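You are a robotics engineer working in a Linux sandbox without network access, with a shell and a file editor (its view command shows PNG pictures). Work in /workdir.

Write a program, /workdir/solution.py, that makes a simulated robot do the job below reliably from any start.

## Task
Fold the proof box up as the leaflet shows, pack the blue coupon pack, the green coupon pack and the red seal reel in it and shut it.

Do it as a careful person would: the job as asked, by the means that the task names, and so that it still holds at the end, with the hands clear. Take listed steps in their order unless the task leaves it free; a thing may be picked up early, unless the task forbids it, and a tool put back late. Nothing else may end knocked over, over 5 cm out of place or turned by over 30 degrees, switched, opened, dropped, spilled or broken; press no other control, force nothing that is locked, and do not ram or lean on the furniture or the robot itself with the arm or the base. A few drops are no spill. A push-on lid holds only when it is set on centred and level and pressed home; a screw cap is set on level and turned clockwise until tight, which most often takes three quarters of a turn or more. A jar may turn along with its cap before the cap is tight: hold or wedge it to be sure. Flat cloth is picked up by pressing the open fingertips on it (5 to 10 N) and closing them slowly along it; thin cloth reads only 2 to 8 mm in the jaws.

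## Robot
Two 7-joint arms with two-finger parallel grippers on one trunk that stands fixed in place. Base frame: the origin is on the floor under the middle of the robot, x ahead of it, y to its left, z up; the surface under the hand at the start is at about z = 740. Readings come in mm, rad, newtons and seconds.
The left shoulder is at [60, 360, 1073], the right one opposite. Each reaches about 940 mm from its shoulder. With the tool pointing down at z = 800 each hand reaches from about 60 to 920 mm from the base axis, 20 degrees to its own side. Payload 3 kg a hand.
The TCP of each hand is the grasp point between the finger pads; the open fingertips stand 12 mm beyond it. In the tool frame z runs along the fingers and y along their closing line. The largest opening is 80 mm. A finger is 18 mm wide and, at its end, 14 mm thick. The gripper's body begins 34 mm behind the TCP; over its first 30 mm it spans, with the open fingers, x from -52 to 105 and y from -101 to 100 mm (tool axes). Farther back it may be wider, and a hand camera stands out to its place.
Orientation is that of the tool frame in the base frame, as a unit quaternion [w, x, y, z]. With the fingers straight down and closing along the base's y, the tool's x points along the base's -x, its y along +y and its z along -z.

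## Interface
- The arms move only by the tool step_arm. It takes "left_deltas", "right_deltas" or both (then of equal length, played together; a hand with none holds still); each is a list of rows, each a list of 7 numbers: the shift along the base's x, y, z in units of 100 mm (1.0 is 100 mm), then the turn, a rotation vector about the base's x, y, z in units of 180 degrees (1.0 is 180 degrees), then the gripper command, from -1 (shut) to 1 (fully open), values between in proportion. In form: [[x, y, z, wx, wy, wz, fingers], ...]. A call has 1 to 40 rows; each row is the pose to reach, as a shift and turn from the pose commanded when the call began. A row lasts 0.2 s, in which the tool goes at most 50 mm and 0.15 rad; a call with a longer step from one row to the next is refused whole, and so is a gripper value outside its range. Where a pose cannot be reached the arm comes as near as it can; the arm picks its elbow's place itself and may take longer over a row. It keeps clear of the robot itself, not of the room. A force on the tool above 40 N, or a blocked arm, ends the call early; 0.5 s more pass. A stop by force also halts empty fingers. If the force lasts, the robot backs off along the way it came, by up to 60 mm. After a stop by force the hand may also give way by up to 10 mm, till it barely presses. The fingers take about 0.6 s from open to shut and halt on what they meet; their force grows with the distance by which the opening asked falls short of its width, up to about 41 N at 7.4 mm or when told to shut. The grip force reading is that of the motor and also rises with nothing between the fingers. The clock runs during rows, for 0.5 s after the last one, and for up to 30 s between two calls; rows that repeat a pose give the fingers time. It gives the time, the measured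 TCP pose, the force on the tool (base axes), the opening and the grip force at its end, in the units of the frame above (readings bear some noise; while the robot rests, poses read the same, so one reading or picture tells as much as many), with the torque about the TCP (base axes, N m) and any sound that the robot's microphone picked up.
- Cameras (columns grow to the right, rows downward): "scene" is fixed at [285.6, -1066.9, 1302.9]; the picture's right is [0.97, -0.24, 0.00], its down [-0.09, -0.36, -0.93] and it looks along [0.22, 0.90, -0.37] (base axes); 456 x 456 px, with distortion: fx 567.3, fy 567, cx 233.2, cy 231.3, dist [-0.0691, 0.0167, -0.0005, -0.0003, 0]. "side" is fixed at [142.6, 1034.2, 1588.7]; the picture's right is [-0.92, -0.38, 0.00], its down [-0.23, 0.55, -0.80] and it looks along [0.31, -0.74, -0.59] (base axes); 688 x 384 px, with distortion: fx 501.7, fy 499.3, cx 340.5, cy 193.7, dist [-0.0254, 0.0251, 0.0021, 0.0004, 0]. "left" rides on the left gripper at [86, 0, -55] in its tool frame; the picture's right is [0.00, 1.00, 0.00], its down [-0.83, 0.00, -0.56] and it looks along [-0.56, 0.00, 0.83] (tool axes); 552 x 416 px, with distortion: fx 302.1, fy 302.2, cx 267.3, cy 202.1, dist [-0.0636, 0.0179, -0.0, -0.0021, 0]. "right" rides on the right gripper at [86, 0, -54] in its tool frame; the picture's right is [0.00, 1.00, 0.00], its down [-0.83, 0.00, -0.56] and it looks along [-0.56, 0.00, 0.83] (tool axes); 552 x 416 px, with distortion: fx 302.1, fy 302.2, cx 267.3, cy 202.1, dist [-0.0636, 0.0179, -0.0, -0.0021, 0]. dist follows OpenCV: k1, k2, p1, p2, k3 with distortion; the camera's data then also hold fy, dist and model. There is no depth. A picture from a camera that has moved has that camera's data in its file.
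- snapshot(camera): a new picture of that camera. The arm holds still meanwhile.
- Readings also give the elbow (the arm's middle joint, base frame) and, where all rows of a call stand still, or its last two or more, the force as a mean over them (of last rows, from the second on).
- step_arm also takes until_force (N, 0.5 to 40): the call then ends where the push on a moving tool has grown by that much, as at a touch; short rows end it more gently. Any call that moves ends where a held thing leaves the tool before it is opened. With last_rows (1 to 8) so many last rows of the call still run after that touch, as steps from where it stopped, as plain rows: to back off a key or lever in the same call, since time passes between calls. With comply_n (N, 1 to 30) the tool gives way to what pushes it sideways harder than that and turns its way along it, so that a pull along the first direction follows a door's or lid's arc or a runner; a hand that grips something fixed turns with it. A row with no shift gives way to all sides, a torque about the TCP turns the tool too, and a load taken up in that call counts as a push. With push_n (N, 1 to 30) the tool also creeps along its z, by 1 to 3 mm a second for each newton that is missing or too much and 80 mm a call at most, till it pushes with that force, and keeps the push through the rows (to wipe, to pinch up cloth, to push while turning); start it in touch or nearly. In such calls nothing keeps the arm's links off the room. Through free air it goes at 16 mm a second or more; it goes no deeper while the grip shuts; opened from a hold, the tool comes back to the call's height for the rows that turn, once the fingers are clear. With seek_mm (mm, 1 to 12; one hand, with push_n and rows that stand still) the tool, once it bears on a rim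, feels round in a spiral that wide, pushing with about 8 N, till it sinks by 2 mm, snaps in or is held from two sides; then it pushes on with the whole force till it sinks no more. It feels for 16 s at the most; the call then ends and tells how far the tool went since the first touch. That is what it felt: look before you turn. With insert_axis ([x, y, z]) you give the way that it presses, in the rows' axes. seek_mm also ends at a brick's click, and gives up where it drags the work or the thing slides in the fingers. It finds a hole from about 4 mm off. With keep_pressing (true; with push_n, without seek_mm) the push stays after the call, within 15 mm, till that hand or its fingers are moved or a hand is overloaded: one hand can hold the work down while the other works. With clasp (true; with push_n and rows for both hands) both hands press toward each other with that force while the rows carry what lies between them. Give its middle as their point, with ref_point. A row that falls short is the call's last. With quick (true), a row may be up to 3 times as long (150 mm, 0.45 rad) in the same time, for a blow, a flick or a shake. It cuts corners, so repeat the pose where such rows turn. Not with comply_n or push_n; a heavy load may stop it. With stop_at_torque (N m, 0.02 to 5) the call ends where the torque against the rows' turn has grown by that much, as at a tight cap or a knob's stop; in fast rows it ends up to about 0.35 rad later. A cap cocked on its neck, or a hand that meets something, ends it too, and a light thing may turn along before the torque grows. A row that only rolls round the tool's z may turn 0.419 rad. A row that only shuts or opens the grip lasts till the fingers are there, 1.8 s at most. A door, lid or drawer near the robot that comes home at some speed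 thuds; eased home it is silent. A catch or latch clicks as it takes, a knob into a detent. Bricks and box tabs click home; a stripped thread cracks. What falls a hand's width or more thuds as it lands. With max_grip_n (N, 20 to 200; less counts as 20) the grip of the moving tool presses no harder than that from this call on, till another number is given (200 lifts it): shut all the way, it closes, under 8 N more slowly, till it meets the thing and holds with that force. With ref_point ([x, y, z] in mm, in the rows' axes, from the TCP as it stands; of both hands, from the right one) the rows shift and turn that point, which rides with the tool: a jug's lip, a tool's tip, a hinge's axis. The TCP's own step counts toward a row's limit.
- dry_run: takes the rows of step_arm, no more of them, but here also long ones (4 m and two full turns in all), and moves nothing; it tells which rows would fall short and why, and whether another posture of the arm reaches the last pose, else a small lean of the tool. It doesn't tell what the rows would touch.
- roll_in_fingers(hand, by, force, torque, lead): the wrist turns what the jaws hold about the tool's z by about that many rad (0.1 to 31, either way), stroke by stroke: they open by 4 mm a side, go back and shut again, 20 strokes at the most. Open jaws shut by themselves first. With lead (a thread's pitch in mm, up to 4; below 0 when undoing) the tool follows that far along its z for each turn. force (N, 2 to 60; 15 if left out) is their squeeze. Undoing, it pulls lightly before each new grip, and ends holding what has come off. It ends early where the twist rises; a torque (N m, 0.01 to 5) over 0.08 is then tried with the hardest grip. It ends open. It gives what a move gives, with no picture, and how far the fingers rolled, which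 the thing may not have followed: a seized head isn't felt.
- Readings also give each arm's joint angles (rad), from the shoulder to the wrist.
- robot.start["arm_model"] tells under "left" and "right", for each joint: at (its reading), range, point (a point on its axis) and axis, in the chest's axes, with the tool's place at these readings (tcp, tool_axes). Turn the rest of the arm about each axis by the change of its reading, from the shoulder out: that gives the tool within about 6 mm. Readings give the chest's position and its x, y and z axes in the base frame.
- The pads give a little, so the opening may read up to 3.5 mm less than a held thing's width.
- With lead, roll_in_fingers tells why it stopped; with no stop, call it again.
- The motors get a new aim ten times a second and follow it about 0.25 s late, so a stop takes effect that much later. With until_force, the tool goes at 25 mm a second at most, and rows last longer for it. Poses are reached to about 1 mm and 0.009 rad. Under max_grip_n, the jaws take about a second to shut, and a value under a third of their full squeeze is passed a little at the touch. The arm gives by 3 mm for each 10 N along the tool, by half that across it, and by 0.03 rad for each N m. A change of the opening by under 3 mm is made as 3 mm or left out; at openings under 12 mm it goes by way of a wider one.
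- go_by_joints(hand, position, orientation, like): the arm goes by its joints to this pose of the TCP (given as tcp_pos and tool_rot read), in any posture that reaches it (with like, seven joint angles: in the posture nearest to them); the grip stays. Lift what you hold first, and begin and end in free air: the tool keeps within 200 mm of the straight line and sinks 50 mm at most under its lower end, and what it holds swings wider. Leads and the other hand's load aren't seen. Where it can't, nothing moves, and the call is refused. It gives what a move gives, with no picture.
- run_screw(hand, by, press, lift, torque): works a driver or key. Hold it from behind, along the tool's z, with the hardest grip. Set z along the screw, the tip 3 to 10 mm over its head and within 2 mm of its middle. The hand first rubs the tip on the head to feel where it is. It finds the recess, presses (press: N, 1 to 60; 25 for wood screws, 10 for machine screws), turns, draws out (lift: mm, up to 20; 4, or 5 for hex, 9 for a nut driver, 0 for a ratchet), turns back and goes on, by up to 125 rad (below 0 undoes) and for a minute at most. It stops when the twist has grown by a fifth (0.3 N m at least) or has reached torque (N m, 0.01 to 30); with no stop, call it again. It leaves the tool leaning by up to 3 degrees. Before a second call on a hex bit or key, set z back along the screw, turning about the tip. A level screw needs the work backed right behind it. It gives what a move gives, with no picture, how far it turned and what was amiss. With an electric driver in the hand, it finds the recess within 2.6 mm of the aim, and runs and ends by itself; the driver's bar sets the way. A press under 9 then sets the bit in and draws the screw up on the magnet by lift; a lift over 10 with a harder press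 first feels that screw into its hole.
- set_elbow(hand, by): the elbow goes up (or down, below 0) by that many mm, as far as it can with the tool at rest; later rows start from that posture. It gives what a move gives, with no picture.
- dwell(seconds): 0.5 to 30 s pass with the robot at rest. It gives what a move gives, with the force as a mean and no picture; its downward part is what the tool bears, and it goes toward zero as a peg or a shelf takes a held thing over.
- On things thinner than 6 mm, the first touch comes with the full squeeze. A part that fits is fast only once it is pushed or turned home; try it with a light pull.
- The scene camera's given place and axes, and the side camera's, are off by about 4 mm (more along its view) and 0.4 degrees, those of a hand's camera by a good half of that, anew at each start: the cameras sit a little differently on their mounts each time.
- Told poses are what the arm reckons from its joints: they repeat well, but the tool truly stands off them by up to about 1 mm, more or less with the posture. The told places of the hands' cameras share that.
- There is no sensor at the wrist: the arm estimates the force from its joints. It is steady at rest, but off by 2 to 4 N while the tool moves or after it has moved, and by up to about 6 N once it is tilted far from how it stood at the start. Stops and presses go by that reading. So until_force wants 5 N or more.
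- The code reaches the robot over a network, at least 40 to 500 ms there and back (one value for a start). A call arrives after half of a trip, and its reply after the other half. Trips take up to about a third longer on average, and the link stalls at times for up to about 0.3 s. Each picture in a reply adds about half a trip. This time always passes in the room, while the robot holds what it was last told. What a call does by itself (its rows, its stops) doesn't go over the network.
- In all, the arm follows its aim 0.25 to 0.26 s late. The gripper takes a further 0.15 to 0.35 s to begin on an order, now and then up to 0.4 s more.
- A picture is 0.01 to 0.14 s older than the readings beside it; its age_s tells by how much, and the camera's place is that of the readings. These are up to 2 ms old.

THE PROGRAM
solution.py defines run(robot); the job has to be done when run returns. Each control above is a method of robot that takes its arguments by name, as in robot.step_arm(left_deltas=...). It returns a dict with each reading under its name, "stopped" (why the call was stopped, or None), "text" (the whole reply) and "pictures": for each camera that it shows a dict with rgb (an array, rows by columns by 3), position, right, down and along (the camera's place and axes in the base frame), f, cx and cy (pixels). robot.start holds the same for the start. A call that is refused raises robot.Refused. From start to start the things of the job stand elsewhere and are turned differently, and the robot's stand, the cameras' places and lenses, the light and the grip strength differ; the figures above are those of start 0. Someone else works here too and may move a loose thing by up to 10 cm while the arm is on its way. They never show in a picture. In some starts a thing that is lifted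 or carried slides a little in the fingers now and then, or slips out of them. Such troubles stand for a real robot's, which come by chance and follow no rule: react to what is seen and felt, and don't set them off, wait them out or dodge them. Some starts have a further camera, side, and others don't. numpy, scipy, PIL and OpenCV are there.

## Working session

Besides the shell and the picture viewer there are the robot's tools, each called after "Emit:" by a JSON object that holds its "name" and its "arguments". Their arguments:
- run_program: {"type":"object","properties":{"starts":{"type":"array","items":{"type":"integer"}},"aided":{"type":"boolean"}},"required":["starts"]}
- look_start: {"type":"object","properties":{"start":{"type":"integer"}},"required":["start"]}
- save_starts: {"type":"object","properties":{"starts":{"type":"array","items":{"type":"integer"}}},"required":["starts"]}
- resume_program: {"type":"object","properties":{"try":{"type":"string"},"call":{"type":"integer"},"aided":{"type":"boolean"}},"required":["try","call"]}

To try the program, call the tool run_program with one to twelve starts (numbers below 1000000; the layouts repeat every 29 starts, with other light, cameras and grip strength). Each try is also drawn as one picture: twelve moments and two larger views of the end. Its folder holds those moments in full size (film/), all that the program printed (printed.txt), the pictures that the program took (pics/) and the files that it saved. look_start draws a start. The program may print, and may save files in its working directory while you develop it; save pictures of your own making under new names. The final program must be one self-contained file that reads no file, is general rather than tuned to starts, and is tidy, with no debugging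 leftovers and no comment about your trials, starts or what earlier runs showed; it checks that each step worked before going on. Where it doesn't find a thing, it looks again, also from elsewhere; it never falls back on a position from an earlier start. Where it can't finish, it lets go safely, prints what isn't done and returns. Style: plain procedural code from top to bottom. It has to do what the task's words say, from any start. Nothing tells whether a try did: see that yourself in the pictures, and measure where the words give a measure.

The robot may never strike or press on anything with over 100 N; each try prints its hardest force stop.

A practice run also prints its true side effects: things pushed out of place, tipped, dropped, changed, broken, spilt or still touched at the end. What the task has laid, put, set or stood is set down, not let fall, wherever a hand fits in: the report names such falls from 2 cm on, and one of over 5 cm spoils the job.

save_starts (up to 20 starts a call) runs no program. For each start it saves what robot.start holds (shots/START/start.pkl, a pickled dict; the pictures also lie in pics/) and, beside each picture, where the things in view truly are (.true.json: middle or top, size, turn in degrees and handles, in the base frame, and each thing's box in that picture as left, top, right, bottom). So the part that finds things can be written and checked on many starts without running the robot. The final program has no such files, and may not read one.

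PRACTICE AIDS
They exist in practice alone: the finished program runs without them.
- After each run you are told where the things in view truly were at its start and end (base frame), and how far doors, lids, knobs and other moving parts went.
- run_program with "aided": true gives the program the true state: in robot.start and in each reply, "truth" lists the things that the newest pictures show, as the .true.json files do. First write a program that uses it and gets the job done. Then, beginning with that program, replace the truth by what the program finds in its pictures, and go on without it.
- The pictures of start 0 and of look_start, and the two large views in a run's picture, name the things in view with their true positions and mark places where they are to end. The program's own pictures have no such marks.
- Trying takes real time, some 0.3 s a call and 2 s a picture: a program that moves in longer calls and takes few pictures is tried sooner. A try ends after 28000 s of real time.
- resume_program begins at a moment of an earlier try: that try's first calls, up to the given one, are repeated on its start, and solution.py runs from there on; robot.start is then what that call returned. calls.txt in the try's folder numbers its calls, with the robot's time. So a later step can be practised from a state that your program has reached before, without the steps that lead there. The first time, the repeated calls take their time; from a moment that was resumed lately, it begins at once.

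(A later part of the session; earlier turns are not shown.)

```bash
cd /workdir; python3 dev/m.py 6 0.55 142:f0,f11
```

```text
(880, 2112, 3) 20
```

View /workdir/dev/a.png

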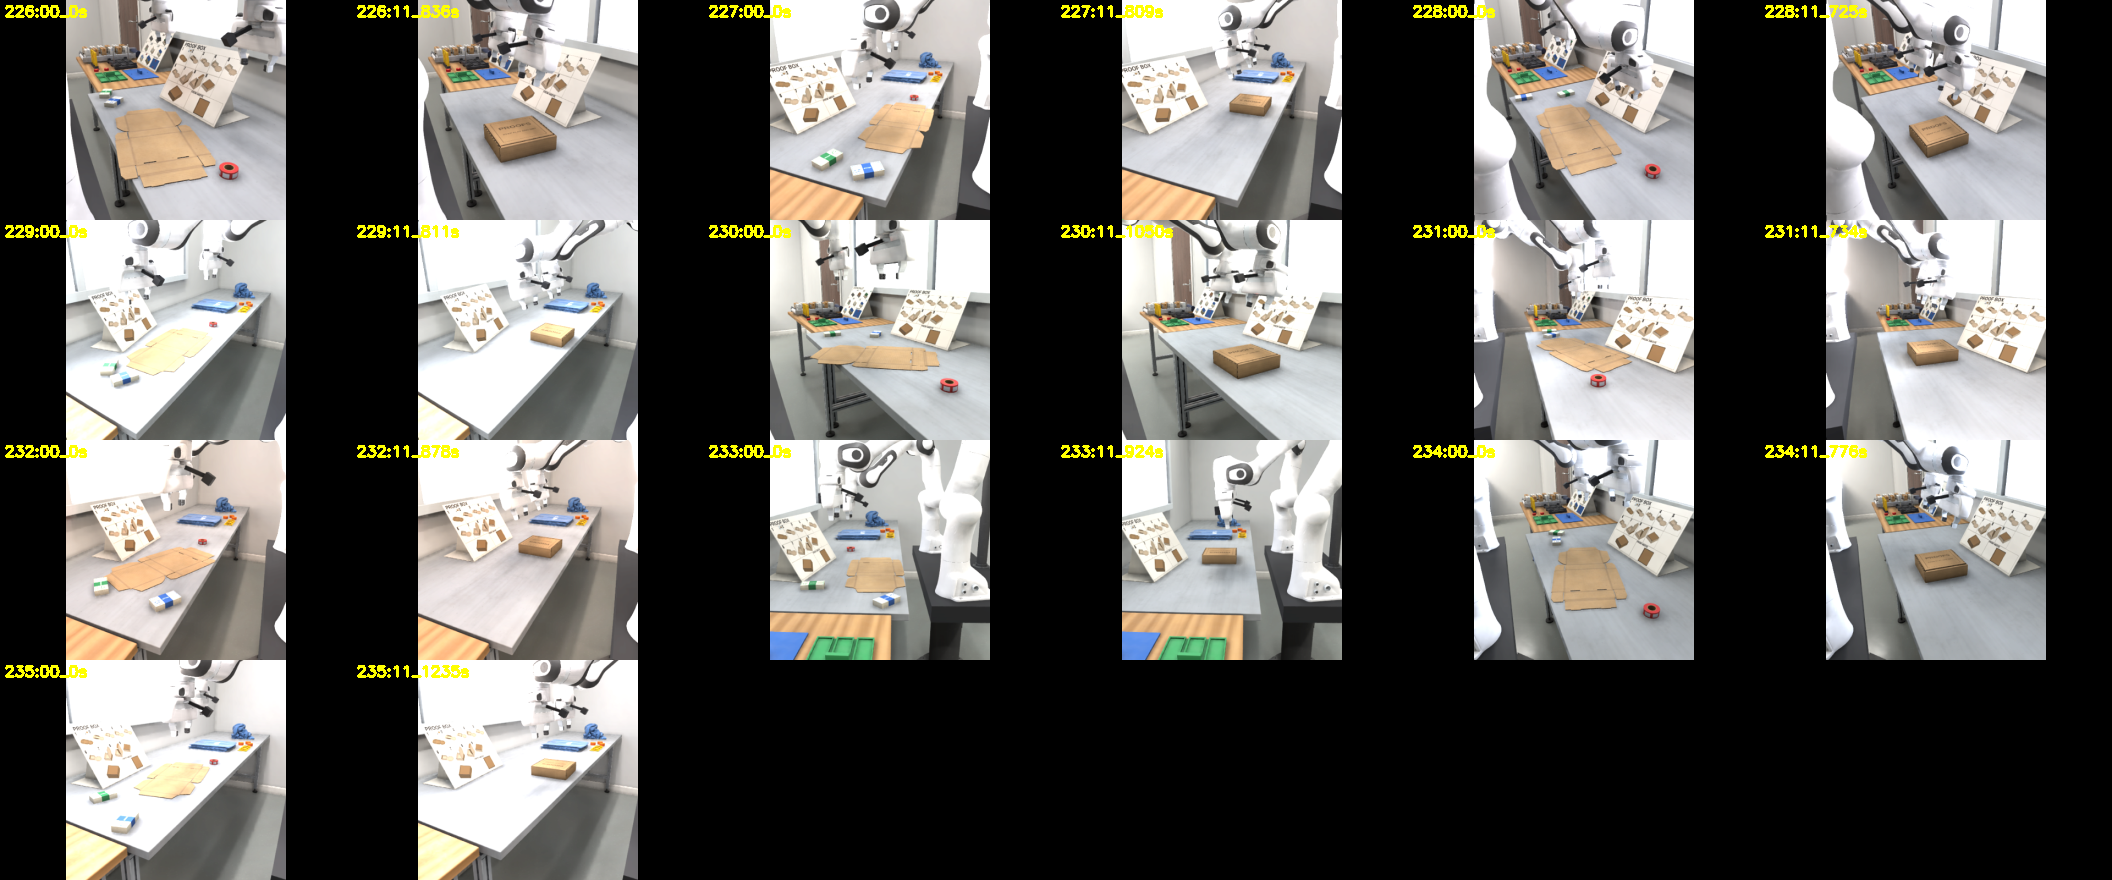

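View /workdir/runs/142_start233/film.png

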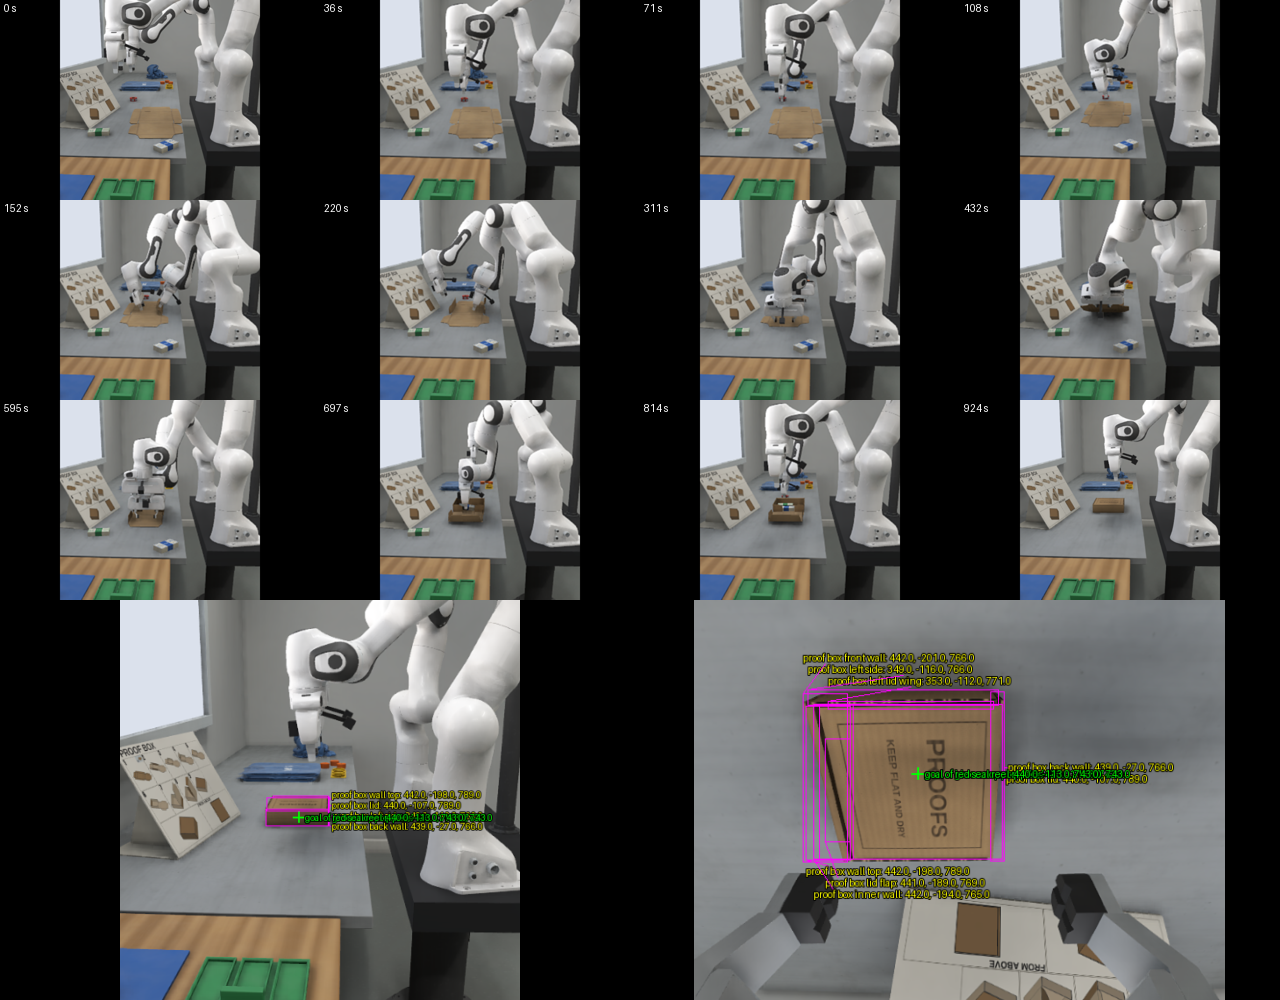

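View /workdir/runs/142_start235/film.png

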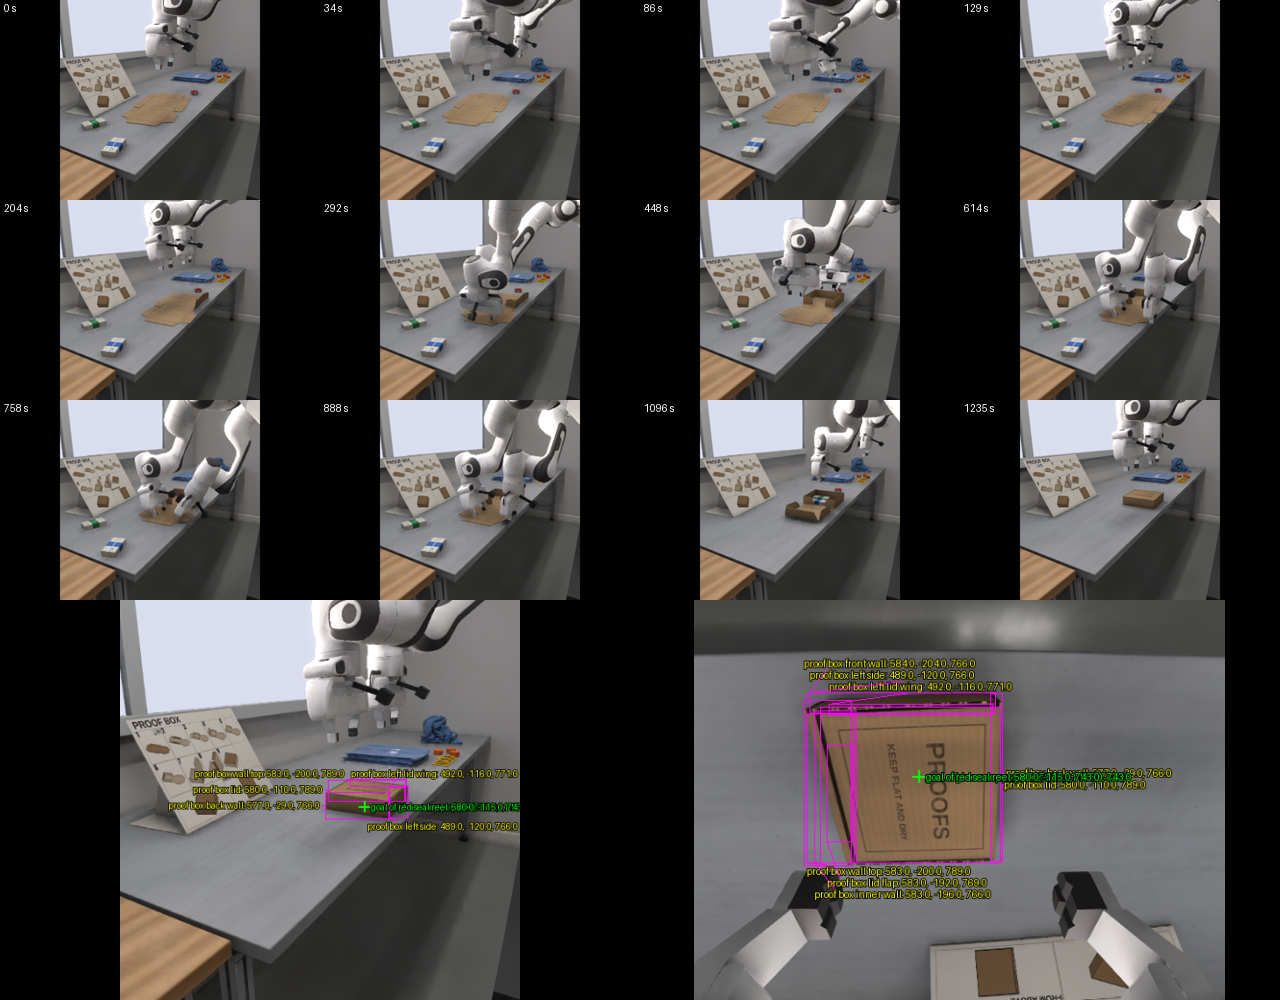

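```bash
cd /workdir; cat runs/142_start235/printed.txt; awk '{print}' runs/142_start235/calls.txt | cut -c1-110 | sed -n '330,560p' | awk 'NR%4==1' | head -70; wc -l src/*.py
```

```text
park red seal reel: stopped in row 4 (right hand): the held thing left the tool; the commanded pose is now the measured one
park red seal reel: stopped in row 3 (right hand): the held thing left the tool; the commanded pose is now the measured one
The box is folded, packed and shut.
330 554.6 s step_arm
334 558.4 s step_arm
338 562.6 s step_arm
342 575.4 s dwell
346 585.0 s step_arm
350 590.1 s step_arm
354 595.5 s step_arm
358 602.2 s step_arm
362 608.5 s step_arm
366 613.1 s step_arm
370 617.2 s step_arm
374 621.5 s step_arm
378 637.5 s step_arm
382 643.2 s snapshot
386 650.1 s step_arm
390 657.3 s step_arm
394 663.7 s step_arm
398 669.4 s step_arm
402 676.7 s step_arm
406 682.9 s step_arm
410 687.5 s step_arm
414 691.7 s step_arm
418 696.0 s step_arm
422 712.0 s step_arm
426 718.4 s snapshot
430 725.3 s step_arm
434 731.0 s step_arm
438 739.3 s step_arm
442 744.4 s step_arm
446 748.0 s step_arm
450 752.4 s step_arm
454 765.2 s dwell
458 775.5 s step_arm
462 779.9 s step_arm
466 787.3 s step_arm
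470 792.6 s snapshot
474 799.4 s step_arm
478 806.2 s step_arm
482 814.5 s step_arm
486 819.7 s step_arm
490 823.6 s step_arm
494 827.8 s step_arm
498 843.5 s step_arm
502 851.5 s go_by_joints
506 856.7 s step_arm
510 862.5 s step_arm
514 870.0 s step_arm
518 876.0 s step_arm
522 880.0 s step_arm
526 884.0 s step_arm
530 888.3 s step_arm
534 904.4 s step_arm
538 910.0 s snapshot
542 916.3 s step_arm
546 922.1 s step_arm
550 927.9 s step_arm
554 931.8 s step_arm
558 936.0 s step_arm
  160 src/dbg.py
  232 src/p1_motion.py
  355 src/p2_vision.py
  820 src/p3_steps.py
  134 src/p4_run.py
    7 src/t1.py
    2 src/t2.py
   10 src/t3.py
   17 src/t3_reopen.py
   20 src/t4.py
   20 src/t5.py
 1777 total
```

```bash
cd /workdir; cat src/p4_run.py
```

```text
# ---------------------------------------------------------------- the job

def let_go():
    """After a trouble: puts back what a hand still holds, and draws the fingers out and up."""
    for hand in (LEFT, RIGHT):
        resync(hand)
    if S.held:
        hand, name, axes, _ = S.held
        S.lost.add(name)
        if opening(hand) > ITEMS[name].width - 6:
            with suppress(Trouble):
                set_down(S.places[name], axes, 0, max(tip(hand)[2], 30))
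        if S.held and opening(hand) > ITEMS[name].width - 6:
            with suppress(Trouble):
                touch(hand, shifted(hand, UP * (4 - tip(hand)[2])), step=4)
        S.held = None
    for hand in (LEFT, RIGHT):
        with suppress(Trouble):
            grip(hand, min(80, opening(hand) + 10), max_grip_n=200)
            if tip(hand)[2] < 200:
                position, axes, width = S.aim[hand]
                go(hand, (position - 45 * axes[:, 2], axes, width), step=10)
        resync(hand)
    with suppress(Trouble):
        lift_hands(160)
    with suppress(Trouble):
        part_hands()
    with suppress(Trouble):
        lift_hands(240)


def persist(done, step, *arguments, tries=6, squarely=True):
    """Repeats a step until it is seen to be done; tells whether it is."""
    for _ in range(tries):
        try:
            if S.troubled:
                locate()
                S.troubled = False
            if done():
                return True
            if squarely and not lies_well(1.5):
                for _ in range(3):
                    if not lies_well():
                        slide_box()
            step(*arguments)
        except Trouble as trouble:
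            print(f"{' '.join((step.__name__, *arguments)).replace('_', ' ')}: {trouble}")
            let_go()
            S.troubled = True
    with suppress(Trouble):
        if S.troubled:
            locate()
            S.troubled = False
    return not S.troubled and done()


def begin(robot):
    S.robot, S.reply, S.mirror = robot, robot.start, np.ones(3)
    S.aim = {hand: (*measured(hand), min(80, opening(hand))) for hand in (LEFT, RIGHT)}
    S.mount, S.grey = {LEFT: np.zeros(6), RIGHT: np.zeros(6)}, {}
    S.box, S.angles, S.fixed, S.unsure = np.zeros(3), dict.fromkeys(PANELS, 0.0), set(), []
    S.places, S.lost, S.off_seat, S.held = {}, set(), {}, None
    S.clicks, S.surveys = 0, 0
    S.troubled = S.calibrated = S.wall_folded = False


def take_stock():
    """Finds the blank, the items, the table's edge and what else stands about."""
    views = find_box_anew(known=False)
    if cos_sin(S.box[2])[0] < 0:
        set_mirror(-S.mirror[1])
        views = find_box_anew(known=False)
    S.box[2] = (S.box[2] + 180) % 360 - 180
    S.box = fit_box(views, S.box, S.angles, calibrate=True)[0]
    S.places = {name: search_item(views, name) for name in ITEMS}
    for name in ITEMS:
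        if S.places[name] is None:
            find_item_anew(name)
    S.edge = table_edge(views)
    S.clutter = clutter(views)
    S.goal = work_pose()
    locate()


def do_the_job():
    """Gives what could not be done, or None."""
    for tries_left in (2, 1, 0):
        try:
            take_stock()
            break
        except Trouble as trouble:
            if not tries_left:
                return f"{trouble}; nothing is folded or packed"
    for name in ITEMS:
        persist(lambda: not in_the_way(name), park, name, tries=7, squarely=False)
    persist(lies_well, slide_box, tries=5, squarely=False)
    persist(lambda: S.calibrated, calibrate_cameras, tries=2)

    for name in SIDES:
        if not persist(lambda: S.angles[name] > 80, fold_side, name):
            return f"the {name} is not up; the box is not folded, packed or shut"
    if not persist(lambda: not ears_out(), fold_ears) and min(S.angles[name] for name in EARS) < 70:
        return "the ears are not in; the box is not folded, packed or shut"
    if not persist(lambda: S.angles["front wall"] > 9, raise_front):
        return "the front wall is not up; the box is not folded, packed or shut"
    if not persist(latched, roll_front) and S.angles["front wall"] < 84:
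        return "the front wall is not latched; the box is not folded, packed or shut"
    persist(lambda: S.wall_folded and lid_lies_back(), fold_back_wall, tries=3)
    for name in WINGS:
        if not persist(lambda: S.angles[name] > 82, fold_wing, name):
            return f"the lid's {name} is not folded; the box is not packed or shut"
    if not persist(lambda: S.angles["flap"] > 55, fold_flap, squarely=False):
        return "the lid's flap is not folded; the box is not packed or shut"

    for name in ITEMS:
        persist(lambda: S.off_seat.get(name, np.inf) < 1, pack, name, tries=8, squarely=False)
        if S.off_seat.get(name, np.inf) > 4:
            return f"the {name} is not in the box; the box is not shut"
    for name in WINGS:  # an item that slipped out may have bent them open
        persist(lambda: S.angles[name] > 80, fold_wing, name, squarely=False)
    persist(lambda: S.angles["flap"] > 55, fold_flap, squarely=False)
    if not persist(is_shut, shut, tries=3, squarely=False):
        return "the lid is not shut"
    return None if latched() else "the front wall's tabs were not heard to latch"


def run(robot):
    begin(robot)
    left_undone = do_the_job()
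    with suppress(Trouble):
        lift_hands(200)
    print(f"Not done: {left_undone}." if left_undone else "The box is folded, packed and shut.")
```

```bash
cd /workdir; grep -n "^def " src/p3_steps.py; sed -n '/^def fold_wing/,/^def fold_flap/p' src/p3_steps.py; sed -n '/^def fold_up/,/^def fold_side/p' src/p3_steps.py | head -150; ls runs/142_start235/pics | tr '\n' ' '
```

```text
5:def look_with_both(left_pose, right_pose):
11:def survey():
22:def find_box_anew(known=True):
38:def lift_hands(height=130):
44:def part_hands():
51:def overlook(shift=(0, 0), lean=15):
57:def may_change(*names, angles=range(0, 106, 7)):
62:def match_box(views, changed):
73:def locate():
93:def calibrate_cameras():
105:def find_item_anew(name):
112:def sight_item(view, name):
130:def stand_by(hand):
135:def sight_closely(hand, name):
151:def near_box(name, margin=70):
155:def propped_up(hand, name):
167:def toward_room(name):
177:def draw_clear(hand, name, axes):
190:def lay_flat(hand, name, axes):
198:def pick(name):
236:def carry_to(hand, pose):
246:def set_down(place, axes, floor, carry):
260:def box_height():
264:def pack(name):
282:def work_pose():
289:def room_around_work():
295:def in_the_way(name):
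299:def park(name):
314:def lies_well(slack=1.0):
318:def slide_box():
356:def hold(hand, x, y, heading, lean_to, lean, width=80, top=CARD):
367:def pry(hand, holder, hinge, out, length, heading, raised=0, push=10, width=46, gap=7):
426:def raising(under, length, angle, lean=0):
436:def fold(name, hand, holder, hinge, length, heading, most, lean=28, seconds=6):
452:def fold_lengthwise(name, x, y, length, most, seconds):
472:def fold_side(name):
476:def fold_wing(name):
480:def turn_ear_in(sign_x, sign_y):
513:def ears_out():
518:def fold_ears():
535:def raise_front():
549:def at_front(y, height, width, lean=0):
554:def inner_wall_face(angle, radius):
561:def push_front_over():
575:def catch_front():
589:def squeeze_front(from_angle):
609:def roll_front():
633:def latch():
643:def latched():
652:def hold_tray():
659:def behind_lid(outward, height, _square, lean):
663:def bearing(length, angle, overlap, under=behind_lid):
674:def lid_angle():
678:def start_lid(length, gap):
692:def back_wall_seen():
703:def swing_back_wall_up(length, gap, overlaps):
719:def push_back_wall_up():
728:def lid_lies_back():
732:def fold_back_wall():
754:def fold_flap():
762:def lid_at(*angles):
767:def before_flap(y, height):
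771:def swing_lid():
786:def tuck_flap():
800:def shut():
819:def is_shut():
def fold_wing(name):
    fold_lengthwise(name, 87, 228, 40, 158, 6)


def turn_ear_in(sign_x, sign_y):
    """Pushes an ear in with the shut fingers, then squeezes it against its side so that it stays."""
    squeeze = [(100, 22), (110, 17), (120, 12), (128, 8), (136, 5), (143, 3)]
    squeeze += [(149, 2), (155, 1.5), (161, 1.5)] if sign_y > 0 else [(143, 2), (143, 1.5)]

    def pose(inward, onward, width, height=32):
        lean = np.clip(-inward / 2, 0, 15) if sign_x < 0 else 0
        return on_box((sign_x * (91.5 - inward), sign_y * (83 + onward), height), tool(270, 0, lean), width)

    def face(angle, radius):
        cos, sin = cos_sin(angle)
        return radius * sin - 1.5 * cos, radius * cos + 1.5 * sin + 9

    go(RIGHT, pose(-38, 42, 0, 90), pose(-38, 42, 0, 54))
    go(RIGHT, pose(-38, 42, 0), step=12)
    way = [pose(-27, 42, 0)] + [pose(face(angle, 34)[0] - 14, face(angle, 34)[1], 0) for angle in range(0, 76, 15)]
    go(RIGHT, *way, pose(14, 15, 0), pose(7, 15, 0))
    grip(RIGHT, 62)
    way = []
    for angle, gap in squeeze:
        inward, onward = face(angle, 38)
        middle, width = (inward - gap) / 2, inward + gap
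        way.append(pose(middle, onward, width))
    go(RIGHT, *way, way[-1], way[-1])
    wait(5 if sign_y > 0 else 3)
    go(RIGHT, *[pose(middle, onward, width + 12)] * 2,
       *[pose(middle + 20 * t, onward, width + 12 + (68 - width) * t) for t in (0.25, 0.5, 0.75, 1, 1, 1)])
    go(RIGHT, shifted(RIGHT, UP * 58))


EARS = {"near back ear": (-1, 1), "far back ear": (1, 1), "far front ear": (1, -1), "near front ear": (-1, -1)}


def ears_out():
    """A back ear has to stay square at least, or its lower edge wedges the back wall."""
    return [name for name in EARS if S.angles[name] < (90 if "back" in name else 70)]


def fold_ears():
    move({LEFT: [on_box((0, 285, 130), tool(90, 90, 20), 80)], RIGHT: [on_box((-60, -30, 130), tool(270), 0)]})
    hold(LEFT, 0, 280, 90, 90, 20)
    may_change(*ears_out(), angles=(0, 15, 45, 90))
    S.fixed.update(EARS)
    for name in ears_out():
        turn_ear_in(*EARS[name])
        S.angles[name] = 90
    let_up(LEFT)
    locate()


FRONT = ("front wall", "wall top", "inner wall")
FRONT_STATES = [dict(zip(FRONT, (wall, *bends))) for wall in (12, 30, 50, 70, 90)
                for bends in ((5, 0), (30, 10), (50, 25), (55, 55), (90, 90))]


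def raise_front():
    """Lifts the front wall and what hangs on it off the table."""
    move({LEFT: [on_box((0, 100, 130), tool(180), 0)], RIGHT: [on_box((0, -210, 130), tool(270), 80)]})
    hold(LEFT, 0, 30, 180, 90, 8, width=0)
    may_change("front wall")
    under = pry(RIGHT, LEFT, (0, -86.5), 270, 103.8, 270, push=8, width=80)
    for angle in (5.5, 8, 12, 17):
        go(RIGHT, raising(under, 103.8, angle), step=3)
    go(RIGHT, *[raising(under, 103.8 - angle / 15, angle) for angle in range(24, 61, 6)], step=8)
    go(RIGHT, shifted(RIGHT, (0, -64, 5)), step=10)
    let_up(LEFT)
    locate()


def at_front(y, height, width, lean=0):
    """The jaws across the front wall, with the corner of the inner finger's pad at this place."""
    return on_box((0, y, height), tool(180, 270, lean), width, (0, width / 2, 12))


def inner_wall_face(angle, radius):
    """A point on the inner wall when it and the wall top are turned by this much in all over the upright front wall."""
    cos, sin = cos_sin(angle)
    cos_half, sin_half = cos_sin(angle / 2)
    return -86.5 + 6.8 * sin_half + radius * sin - 1.5 * cos, 49.5 + 6.8 * cos_half + radius * cos + 1.5 * sin


def push_front_over():
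    """Stands the straight front wall up with the shut fingers, turns the inner wall level and opens over them."""
    go(RIGHT, at_front(-220, 110, 0, 15), at_front(-220, 25, 0, 15))
    go(RIGHT, at_front(-215, 10, 0, 15), step=8)
    way = []
    for angle in range(10, 91, 8):
        cos, sin = cos_sin(angle)
        way.append(at_front(-100.5 - 100 * cos - 1.5 * sin, max(10, 100 * sin - 13), 0, 15 * min(1, (90 - angle) / 30)))
    go(RIGHT, *way)
    way = [inner_wall_face(angle, 32 + angle / 8) for angle in range(10, 91, 10)]
    go(RIGHT, *[at_front(y - 14, height, 0) for y, height in way])
    go(RIGHT, *[at_front(*inner_wall_face(90, 31), width) for width in (15, 30, 45, 56, 56, 56, 56)])


def catch_front():
    """Scoops up a front wall that has sprung back bent with the outer finger, then brings the inner one down on it."""
    def outer(angle, radius, width, lean, lift=0):
        cos, sin = cos_sin(angle)
        point = (0, -86.5 - radius * cos - 1.5 * sin, radius * sin + lift)
        return on_box(point, tool(180, 270, lean), width, (0, -width / 2, 12))

    angles = np.linspace(np.clip(S.angles["front wall"] - 15, 8, 50), 90, 9)
    leans = np.interp(angles, (10, 50), (25, 40))
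    go(RIGHT, outer(angles[0], 58, 80, leans[0], 100), outer(angles[0], 58, 80, leans[0], 20))
    go(RIGHT, *map(outer, angles, (58, 48, 43, 40, 38, 37, 37, 37, 37), [80] * 9, leans), step=8)
    go(RIGHT, outer(90, 37, 70, 48), outer(90, 37, 60, 50), outer(90, 37, 60, 50), outer(90, 37, 44, 28), step=5)


def squeeze_front(from_angle):
    """Turns the inner wall down between the jaws, and tells whether it has come near enough to its slots."""
    way = []
    for angle, gap, radius in ((100, 16, 32), (110, 12, 33), (120, 8, 34), (130, 5, 35),
                               (140, 3, 37), (148, 2, 39), (154, 2, 41), (158, 2, 42)):
        y, height = inner_wall_face(angle, radius)
        if angle >= from_angle:
            way.append(at_front(y, height, y + 88 + gap))
    for _ in range(8):
        if not go(RIGHT, *way, until_force=16, step=4):
            break
        passed = sum(position[2] > measured(RIGHT)[0][2] for position, _, _ in way)
        way = way[max(0, passed - 1):]
        go(RIGHT, shifted(RIGHT, UP * 3))
    let_up(LEFT)
    go(RIGHT, at_front(-57, 12, 33), at_front(-57, 8.5, 33), at_front(-57, 8.5, 33), step=2)
    go(RIGHT, *[at_front(width - 89, 8.5, width) for width in (28, 28, 23, 23, 18, 18, 14, 14)])
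    return 8 < opening(RIGHT) < 30


def roll_front():
    """Stands the front wall up, turns its top over the ears and latches the inner wall's tabs."""
    move({LEFT: [on_box((0, 215, 130), tool(90, 90, 20), 80)], RIGHT: [on_box((0, -220, 130), tool(180), 0)]})
    hold(LEFT, 0, 200, 90, 90, 20)
    S.unsure = [FRONT_STATES]
    if S.angles["wall top"] + S.angles["inner wall"] > 50:
        catch_front()
        near_slots = squeeze_front(120)
    else:
        push_front_over()
        near_slots = squeeze_front(100)
    for _ in range(5):
        if near_slots and not latched():
            with suppress(Trouble):
                latch()
    grip(RIGHT, 80)
    rise(RIGHT, 75)
    if latched():
        S.angles.update(dict.fromkeys(FRONT + SIDES, 89.5))
        S.fixed.update(FRONT + SIDES)
        may_change()
    locate()


def latch():
    """The jaws bring the tabs to their slots and hold them there lightly while the palm presses them home."""
    go(RIGHT, *[on_box((0, -83, 9.5), tool(180), 16)] * 2, max_grip_n=200)
    grip(RIGHT, 0)
    grip(RIGHT, 0, max_grip_n=20)
    touch(RIGHT, shifted(RIGHT, -UP * 18), push=28)
    grip(RIGHT, 13, max_grip_n=200)
    touch(RIGHT, shifted(RIGHT, -UP * 12), push=22)


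def latched():
    """Each of the inner wall's two tabs clicks as it takes."""
    return S.clicks >= 2


LID_STATES = [{"back wall": wall, "lid": lid} for wall, lid in
              ((2, 4), (12, 6), (25, 12), (40, 25), (10, 45), (50, 45), (65, 55), (85, 35), (85, 60), (90, 75), (90, 90))]


def hold_tray():
    height = max(130, box_height() + 30)
    move({LEFT: [on_box((0, 340, height), tool(90), 46)], RIGHT: [on_box((0, -115, height), tool(270, 270, 40), 80)]})
    hold(RIGHT, 0, -85, 270, 270, 40, top=51)
    S.unsure = [LID_STATES]


def behind_lid(outward, height, _square, lean):
    return on_box((0, 86.5 + outward, height), tool(90, 90, lean), 46, (-9, 0, 12))


def bearing(length, angle, overlap, under=behind_lid):
    """The pose of the fingers that bear the lid at this angle, `overlap` in from the lid's end."""
    wall_cos, wall_sin = cos_sin(np.interp(angle, [0, 30, 90, 130, 180], [0, 18, 64, 88, 90]))
    cos, sin = cos_sin(angle)
    lean = np.interp(angle, [2, 8, 14, 20, 90, 130, 150, 180], [0, 10, 30, 45, 45, 30, 15, 8])
    back_cos, back_sin = cos_sin(max(angle, 90 - lean))
    return under(48 * wall_cos + length * cos + 1.5 * sin - overlap * back_cos,
                 1 + 48 * wall_sin + length * sin - 1.5 * cos - overlap * back_sin,
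                 np.clip((angle - 18) / 12, 0, 1), lean)


def lid_angle():
    return S.angles["back wall"] + S.angles["lid"]


def start_lid(length, gap):
    """Gets the fingertips under the lid's end and raises it a little. Deeper in, it would butt on the pads' ledge."""
    if lid_angle() > 57 or 48 * cos_sin(S.angles["back wall"])[1] + length * cos_sin(lid_angle())[1] > 18:
        go(LEFT, behind_lid(length + 80, 80, 1, 25), behind_lid(length + 80, 22, 1, 25))
        go(LEFT, behind_lid(length + 70, 11, 1, 25), behind_lid(length + 43, 11, 1, 25), step=8)
        go(LEFT, *[bearing(length, angle, 12) for angle in (12, 14, 17, 20, 25, 30)], step=10)
    else:
        under = pry(LEFT, RIGHT, (0, 86.5), 90, 48 + length, 90, push=6.5, gap=gap)
        for angle in (4, 7, 10):
            go(LEFT, bearing(length, angle, 5.5, under), step=5)
        go(LEFT, *[bearing(length, angle, 5.5, under) for angle in (12, 14, 17, 20)],
           bearing(length, 25, 9, under), bearing(length, 30, 12, under), step=10)


def back_wall_seen():
    """How far the back wall has come up with the lid that the fingers bear; the lid's own crease may give instead."""
    _, y, z = tip(LEFT, (-9, 0, 12))
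    choices = [{"back wall": wall, "lid": np.degrees(np.arctan2(z - 48 * sin - 1.5, y - 48 * cos - 88)) - wall}
               for wall in range(15, 86, 5) for cos, sin in [cos_sin(wall)]]
    seen = likeliest([look(LEFT), look(RIGHT)], choices + LID_STATES[:5])
    if seen not in choices:
        raise Trouble("the lid has slipped off the fingers")
    return seen["back wall"]


def swing_back_wall_up(length, gap, overlaps):
    """Raises the back wall by swinging the lid, and tells whether it followed. If not, the fingers end behind it."""
    if lid_angle() >= 85:
        go(LEFT, behind_lid(120, 130, 1, 35), behind_lid(75, 35, 1, 35))
        return False
    start_lid(length, gap)
    bent = (S.angles["lid"] / 14) ** 2
    for angles, least in (((40, 50, 60, 70, 70), 38), ((80, 90, 97, 105, 105), 68)):
        go(LEFT, *[bearing(length, angle, np.interp(angle, (30, 45, 70), overlaps) + bent) for angle in angles], step=20)
        if back_wall_seen() < least:
            go(LEFT, behind_lid(43, length - 34, 1, 45), behind_lid(43, 80, 1, 45), behind_lid(46, 35, 1, 35), step=12)
            return False
    go(LEFT, bearing(length, 115, 20), bearing(length, 125, 20), step=20)
    return True


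def push_back_wall_up():
    """Lifts the wall by the lid's foot until the fingers can get in behind the wall itself, then pushes it upright."""
    go(LEFT, *[behind_lid(*np.multiply(cos_sin(angle), 48) + (1.5, 18.5), 1, 35) for angle in range(20, 71, 10)], step=6)
    wait(3)
    go(LEFT, behind_lid(53, 40, 1, 35), behind_lid(53, 12, 1, 35), step=8)
    go(LEFT, *[raising(behind_lid, 48, angle, 35) for angle in np.linspace(25, 93, 6)], step=6)
    wait(3)


def lid_lies_back():
    return abs(S.angles["back wall"]) + abs(S.angles["lid"]) < 20


def fold_back_wall():
    """Stands the back wall up, then lays the lid back to have its wings and flap folded."""
    hold_tray()
    if not S.wall_folded:
        if swing_back_wall_up(202, 7, (12, 9, 6)):
            back = [bearing(202, angle, 20) for angle in range(115, 44, -10)]
        else:
            push_back_wall_up()
            back = [behind_lid(60, 45, 1, 35)]
        S.wall_folded = True
        go(LEFT, *back, on_box((0, 360, 130), tool(90, 90, 30), 46), step=30)
    arc = [np.multiply(cos_sin(angle), 190 + angle / 3) + (86.5, 3) for angle in range(100, 9, -15)]
    go(LEFT, on_box((0, 360, 275), tool(90), 80), on_box((0, arc[0][0], 275), tool(90), 80))
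    go(LEFT, *[on_box((0, y, height), tool(90), 80) for y, height in arc], on_box((0, 275, 12), tool(90), 80), step=25)
    touch(LEFT, on_box((0, 275, -3), tool(90), 80), push=10)
    wait(4)
    rise(LEFT, 60)
    let_up(RIGHT)
    S.angles.update(LID_STATES[0])
    locate()


def fold_flap():
000_left.json 000_left.png 000_right.json 000_right.png 000_scene.json 000_scene.png 000_side.json 000_side.png 002_left.json 002_left.png 003_right.json 003_right.png 006_left.json 006_left.png 007_right.json 007_right.png 009_left.json 009_left.png 010_right.json 010_right.png 013_left.json 013_left.png 014_right.json 014_right.png 018_right.json 018_right.png 020_right.json 020_right.png 035_left.json 035_left.png 036_right.json 036_right.png 040_left.json 040_left.png 041_right.json 041_right.png 043_left.json 043_left.png 044_right.json 044_right.png 046_left.json 046_left.png 048_right.json 048_right.png 051_right.json 051_right.png 054_right.json 054_right.png 069_left.json 069_left.png 070_right.json 070_right.png 073_left.json 073_left.png 074_right.json 074_right.png 077_left.json 077_left.png 078_right.json 078_right.png 080_left.json 080_left.png 081_right.json 081_right.png 085_right.json 085_right.png 087_right.json 087_right.png 112_left.json 112_left.png 114_right.json 114_right.png 116_left.json 116_left.png 117_right.json 117_right.png 119_left.json 119_left.png 120_right.json 120_right.png 123_left.json 123_left.png 124_right.json 124_right.png 127_left.json 127_left.png 128_right.json 128_right.png 168_left.json 168_left.png 169_right.json 169_right.png 200_left.json 200_left.png 201_right.json 201_right.png 248_left.json 248_left.png 249_right.json 249_right.png 277_left.json 277_left.png 278_right.json 278_right.png 305_left.json 305_left.png 306_right.json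 306_right.png 330_left.json 330_left.png 331_right.json 331_right.png 333_left.json 333_left.png 334_right.json 334_right.png 347_left.json 347_left.png 348_right.json 348_right.png 358_left.json 358_left.png 359_right.json 359_right.png 395_left.json 395_left.png 396_right.json 396_right.png 430_left.json 430_left.png 431_right.json 431_right.png 441_left.json 441_left.png 442_right.json 442_right.png 477_left.json 477_left.png 478_right.json 478_right.png 512_left.json 512_left.png 513_right.json 513_right.png 522_left.json 522_left.png 523_right.json 523_right.png 557_left.json 557_left.png 558_right.json 558_right.png 593_left.json 593_left.png 594_right.json 594_right.png 623_left.json 623_left.png 624_right.json 624_right.png 652_left.json 652_left.png 653_right.json 653_right.png 655_left.json 655_left.png 656_right.json 656_right.png 658_left.json 658_left.png 659_right.json 659_right.png 662_left.json 662_left.png 664_left.json 664_left.png 677_left.json 677_left.png 681_left.json 681_left.png 682_right.json 682_right.png 684_left.json 684_left.png 685_right.json 685_right.png 689_left.json 689_left.png 691_left.json 691_left.png 706_left.json 706_left.png 710_left.json 710_left.png 711_right.json 711_right.png 713_left.json 713_left.png 714_right.json 714_right.png 717_right.json 717_right.png 719_right.json 719_right.png 730_right.json 730_right.png 733_left.json 733_left.png 734_right.json 734_right.png 757_left.json 757_left.png 758_right.json 758_right.png 760_left.json 760_left.png 761_right.json 761_right.png 780_left.json 780_left.png 781_right.json 781_right.png 783_left.json 783_left.png 784_right.json 784_right.png 
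```

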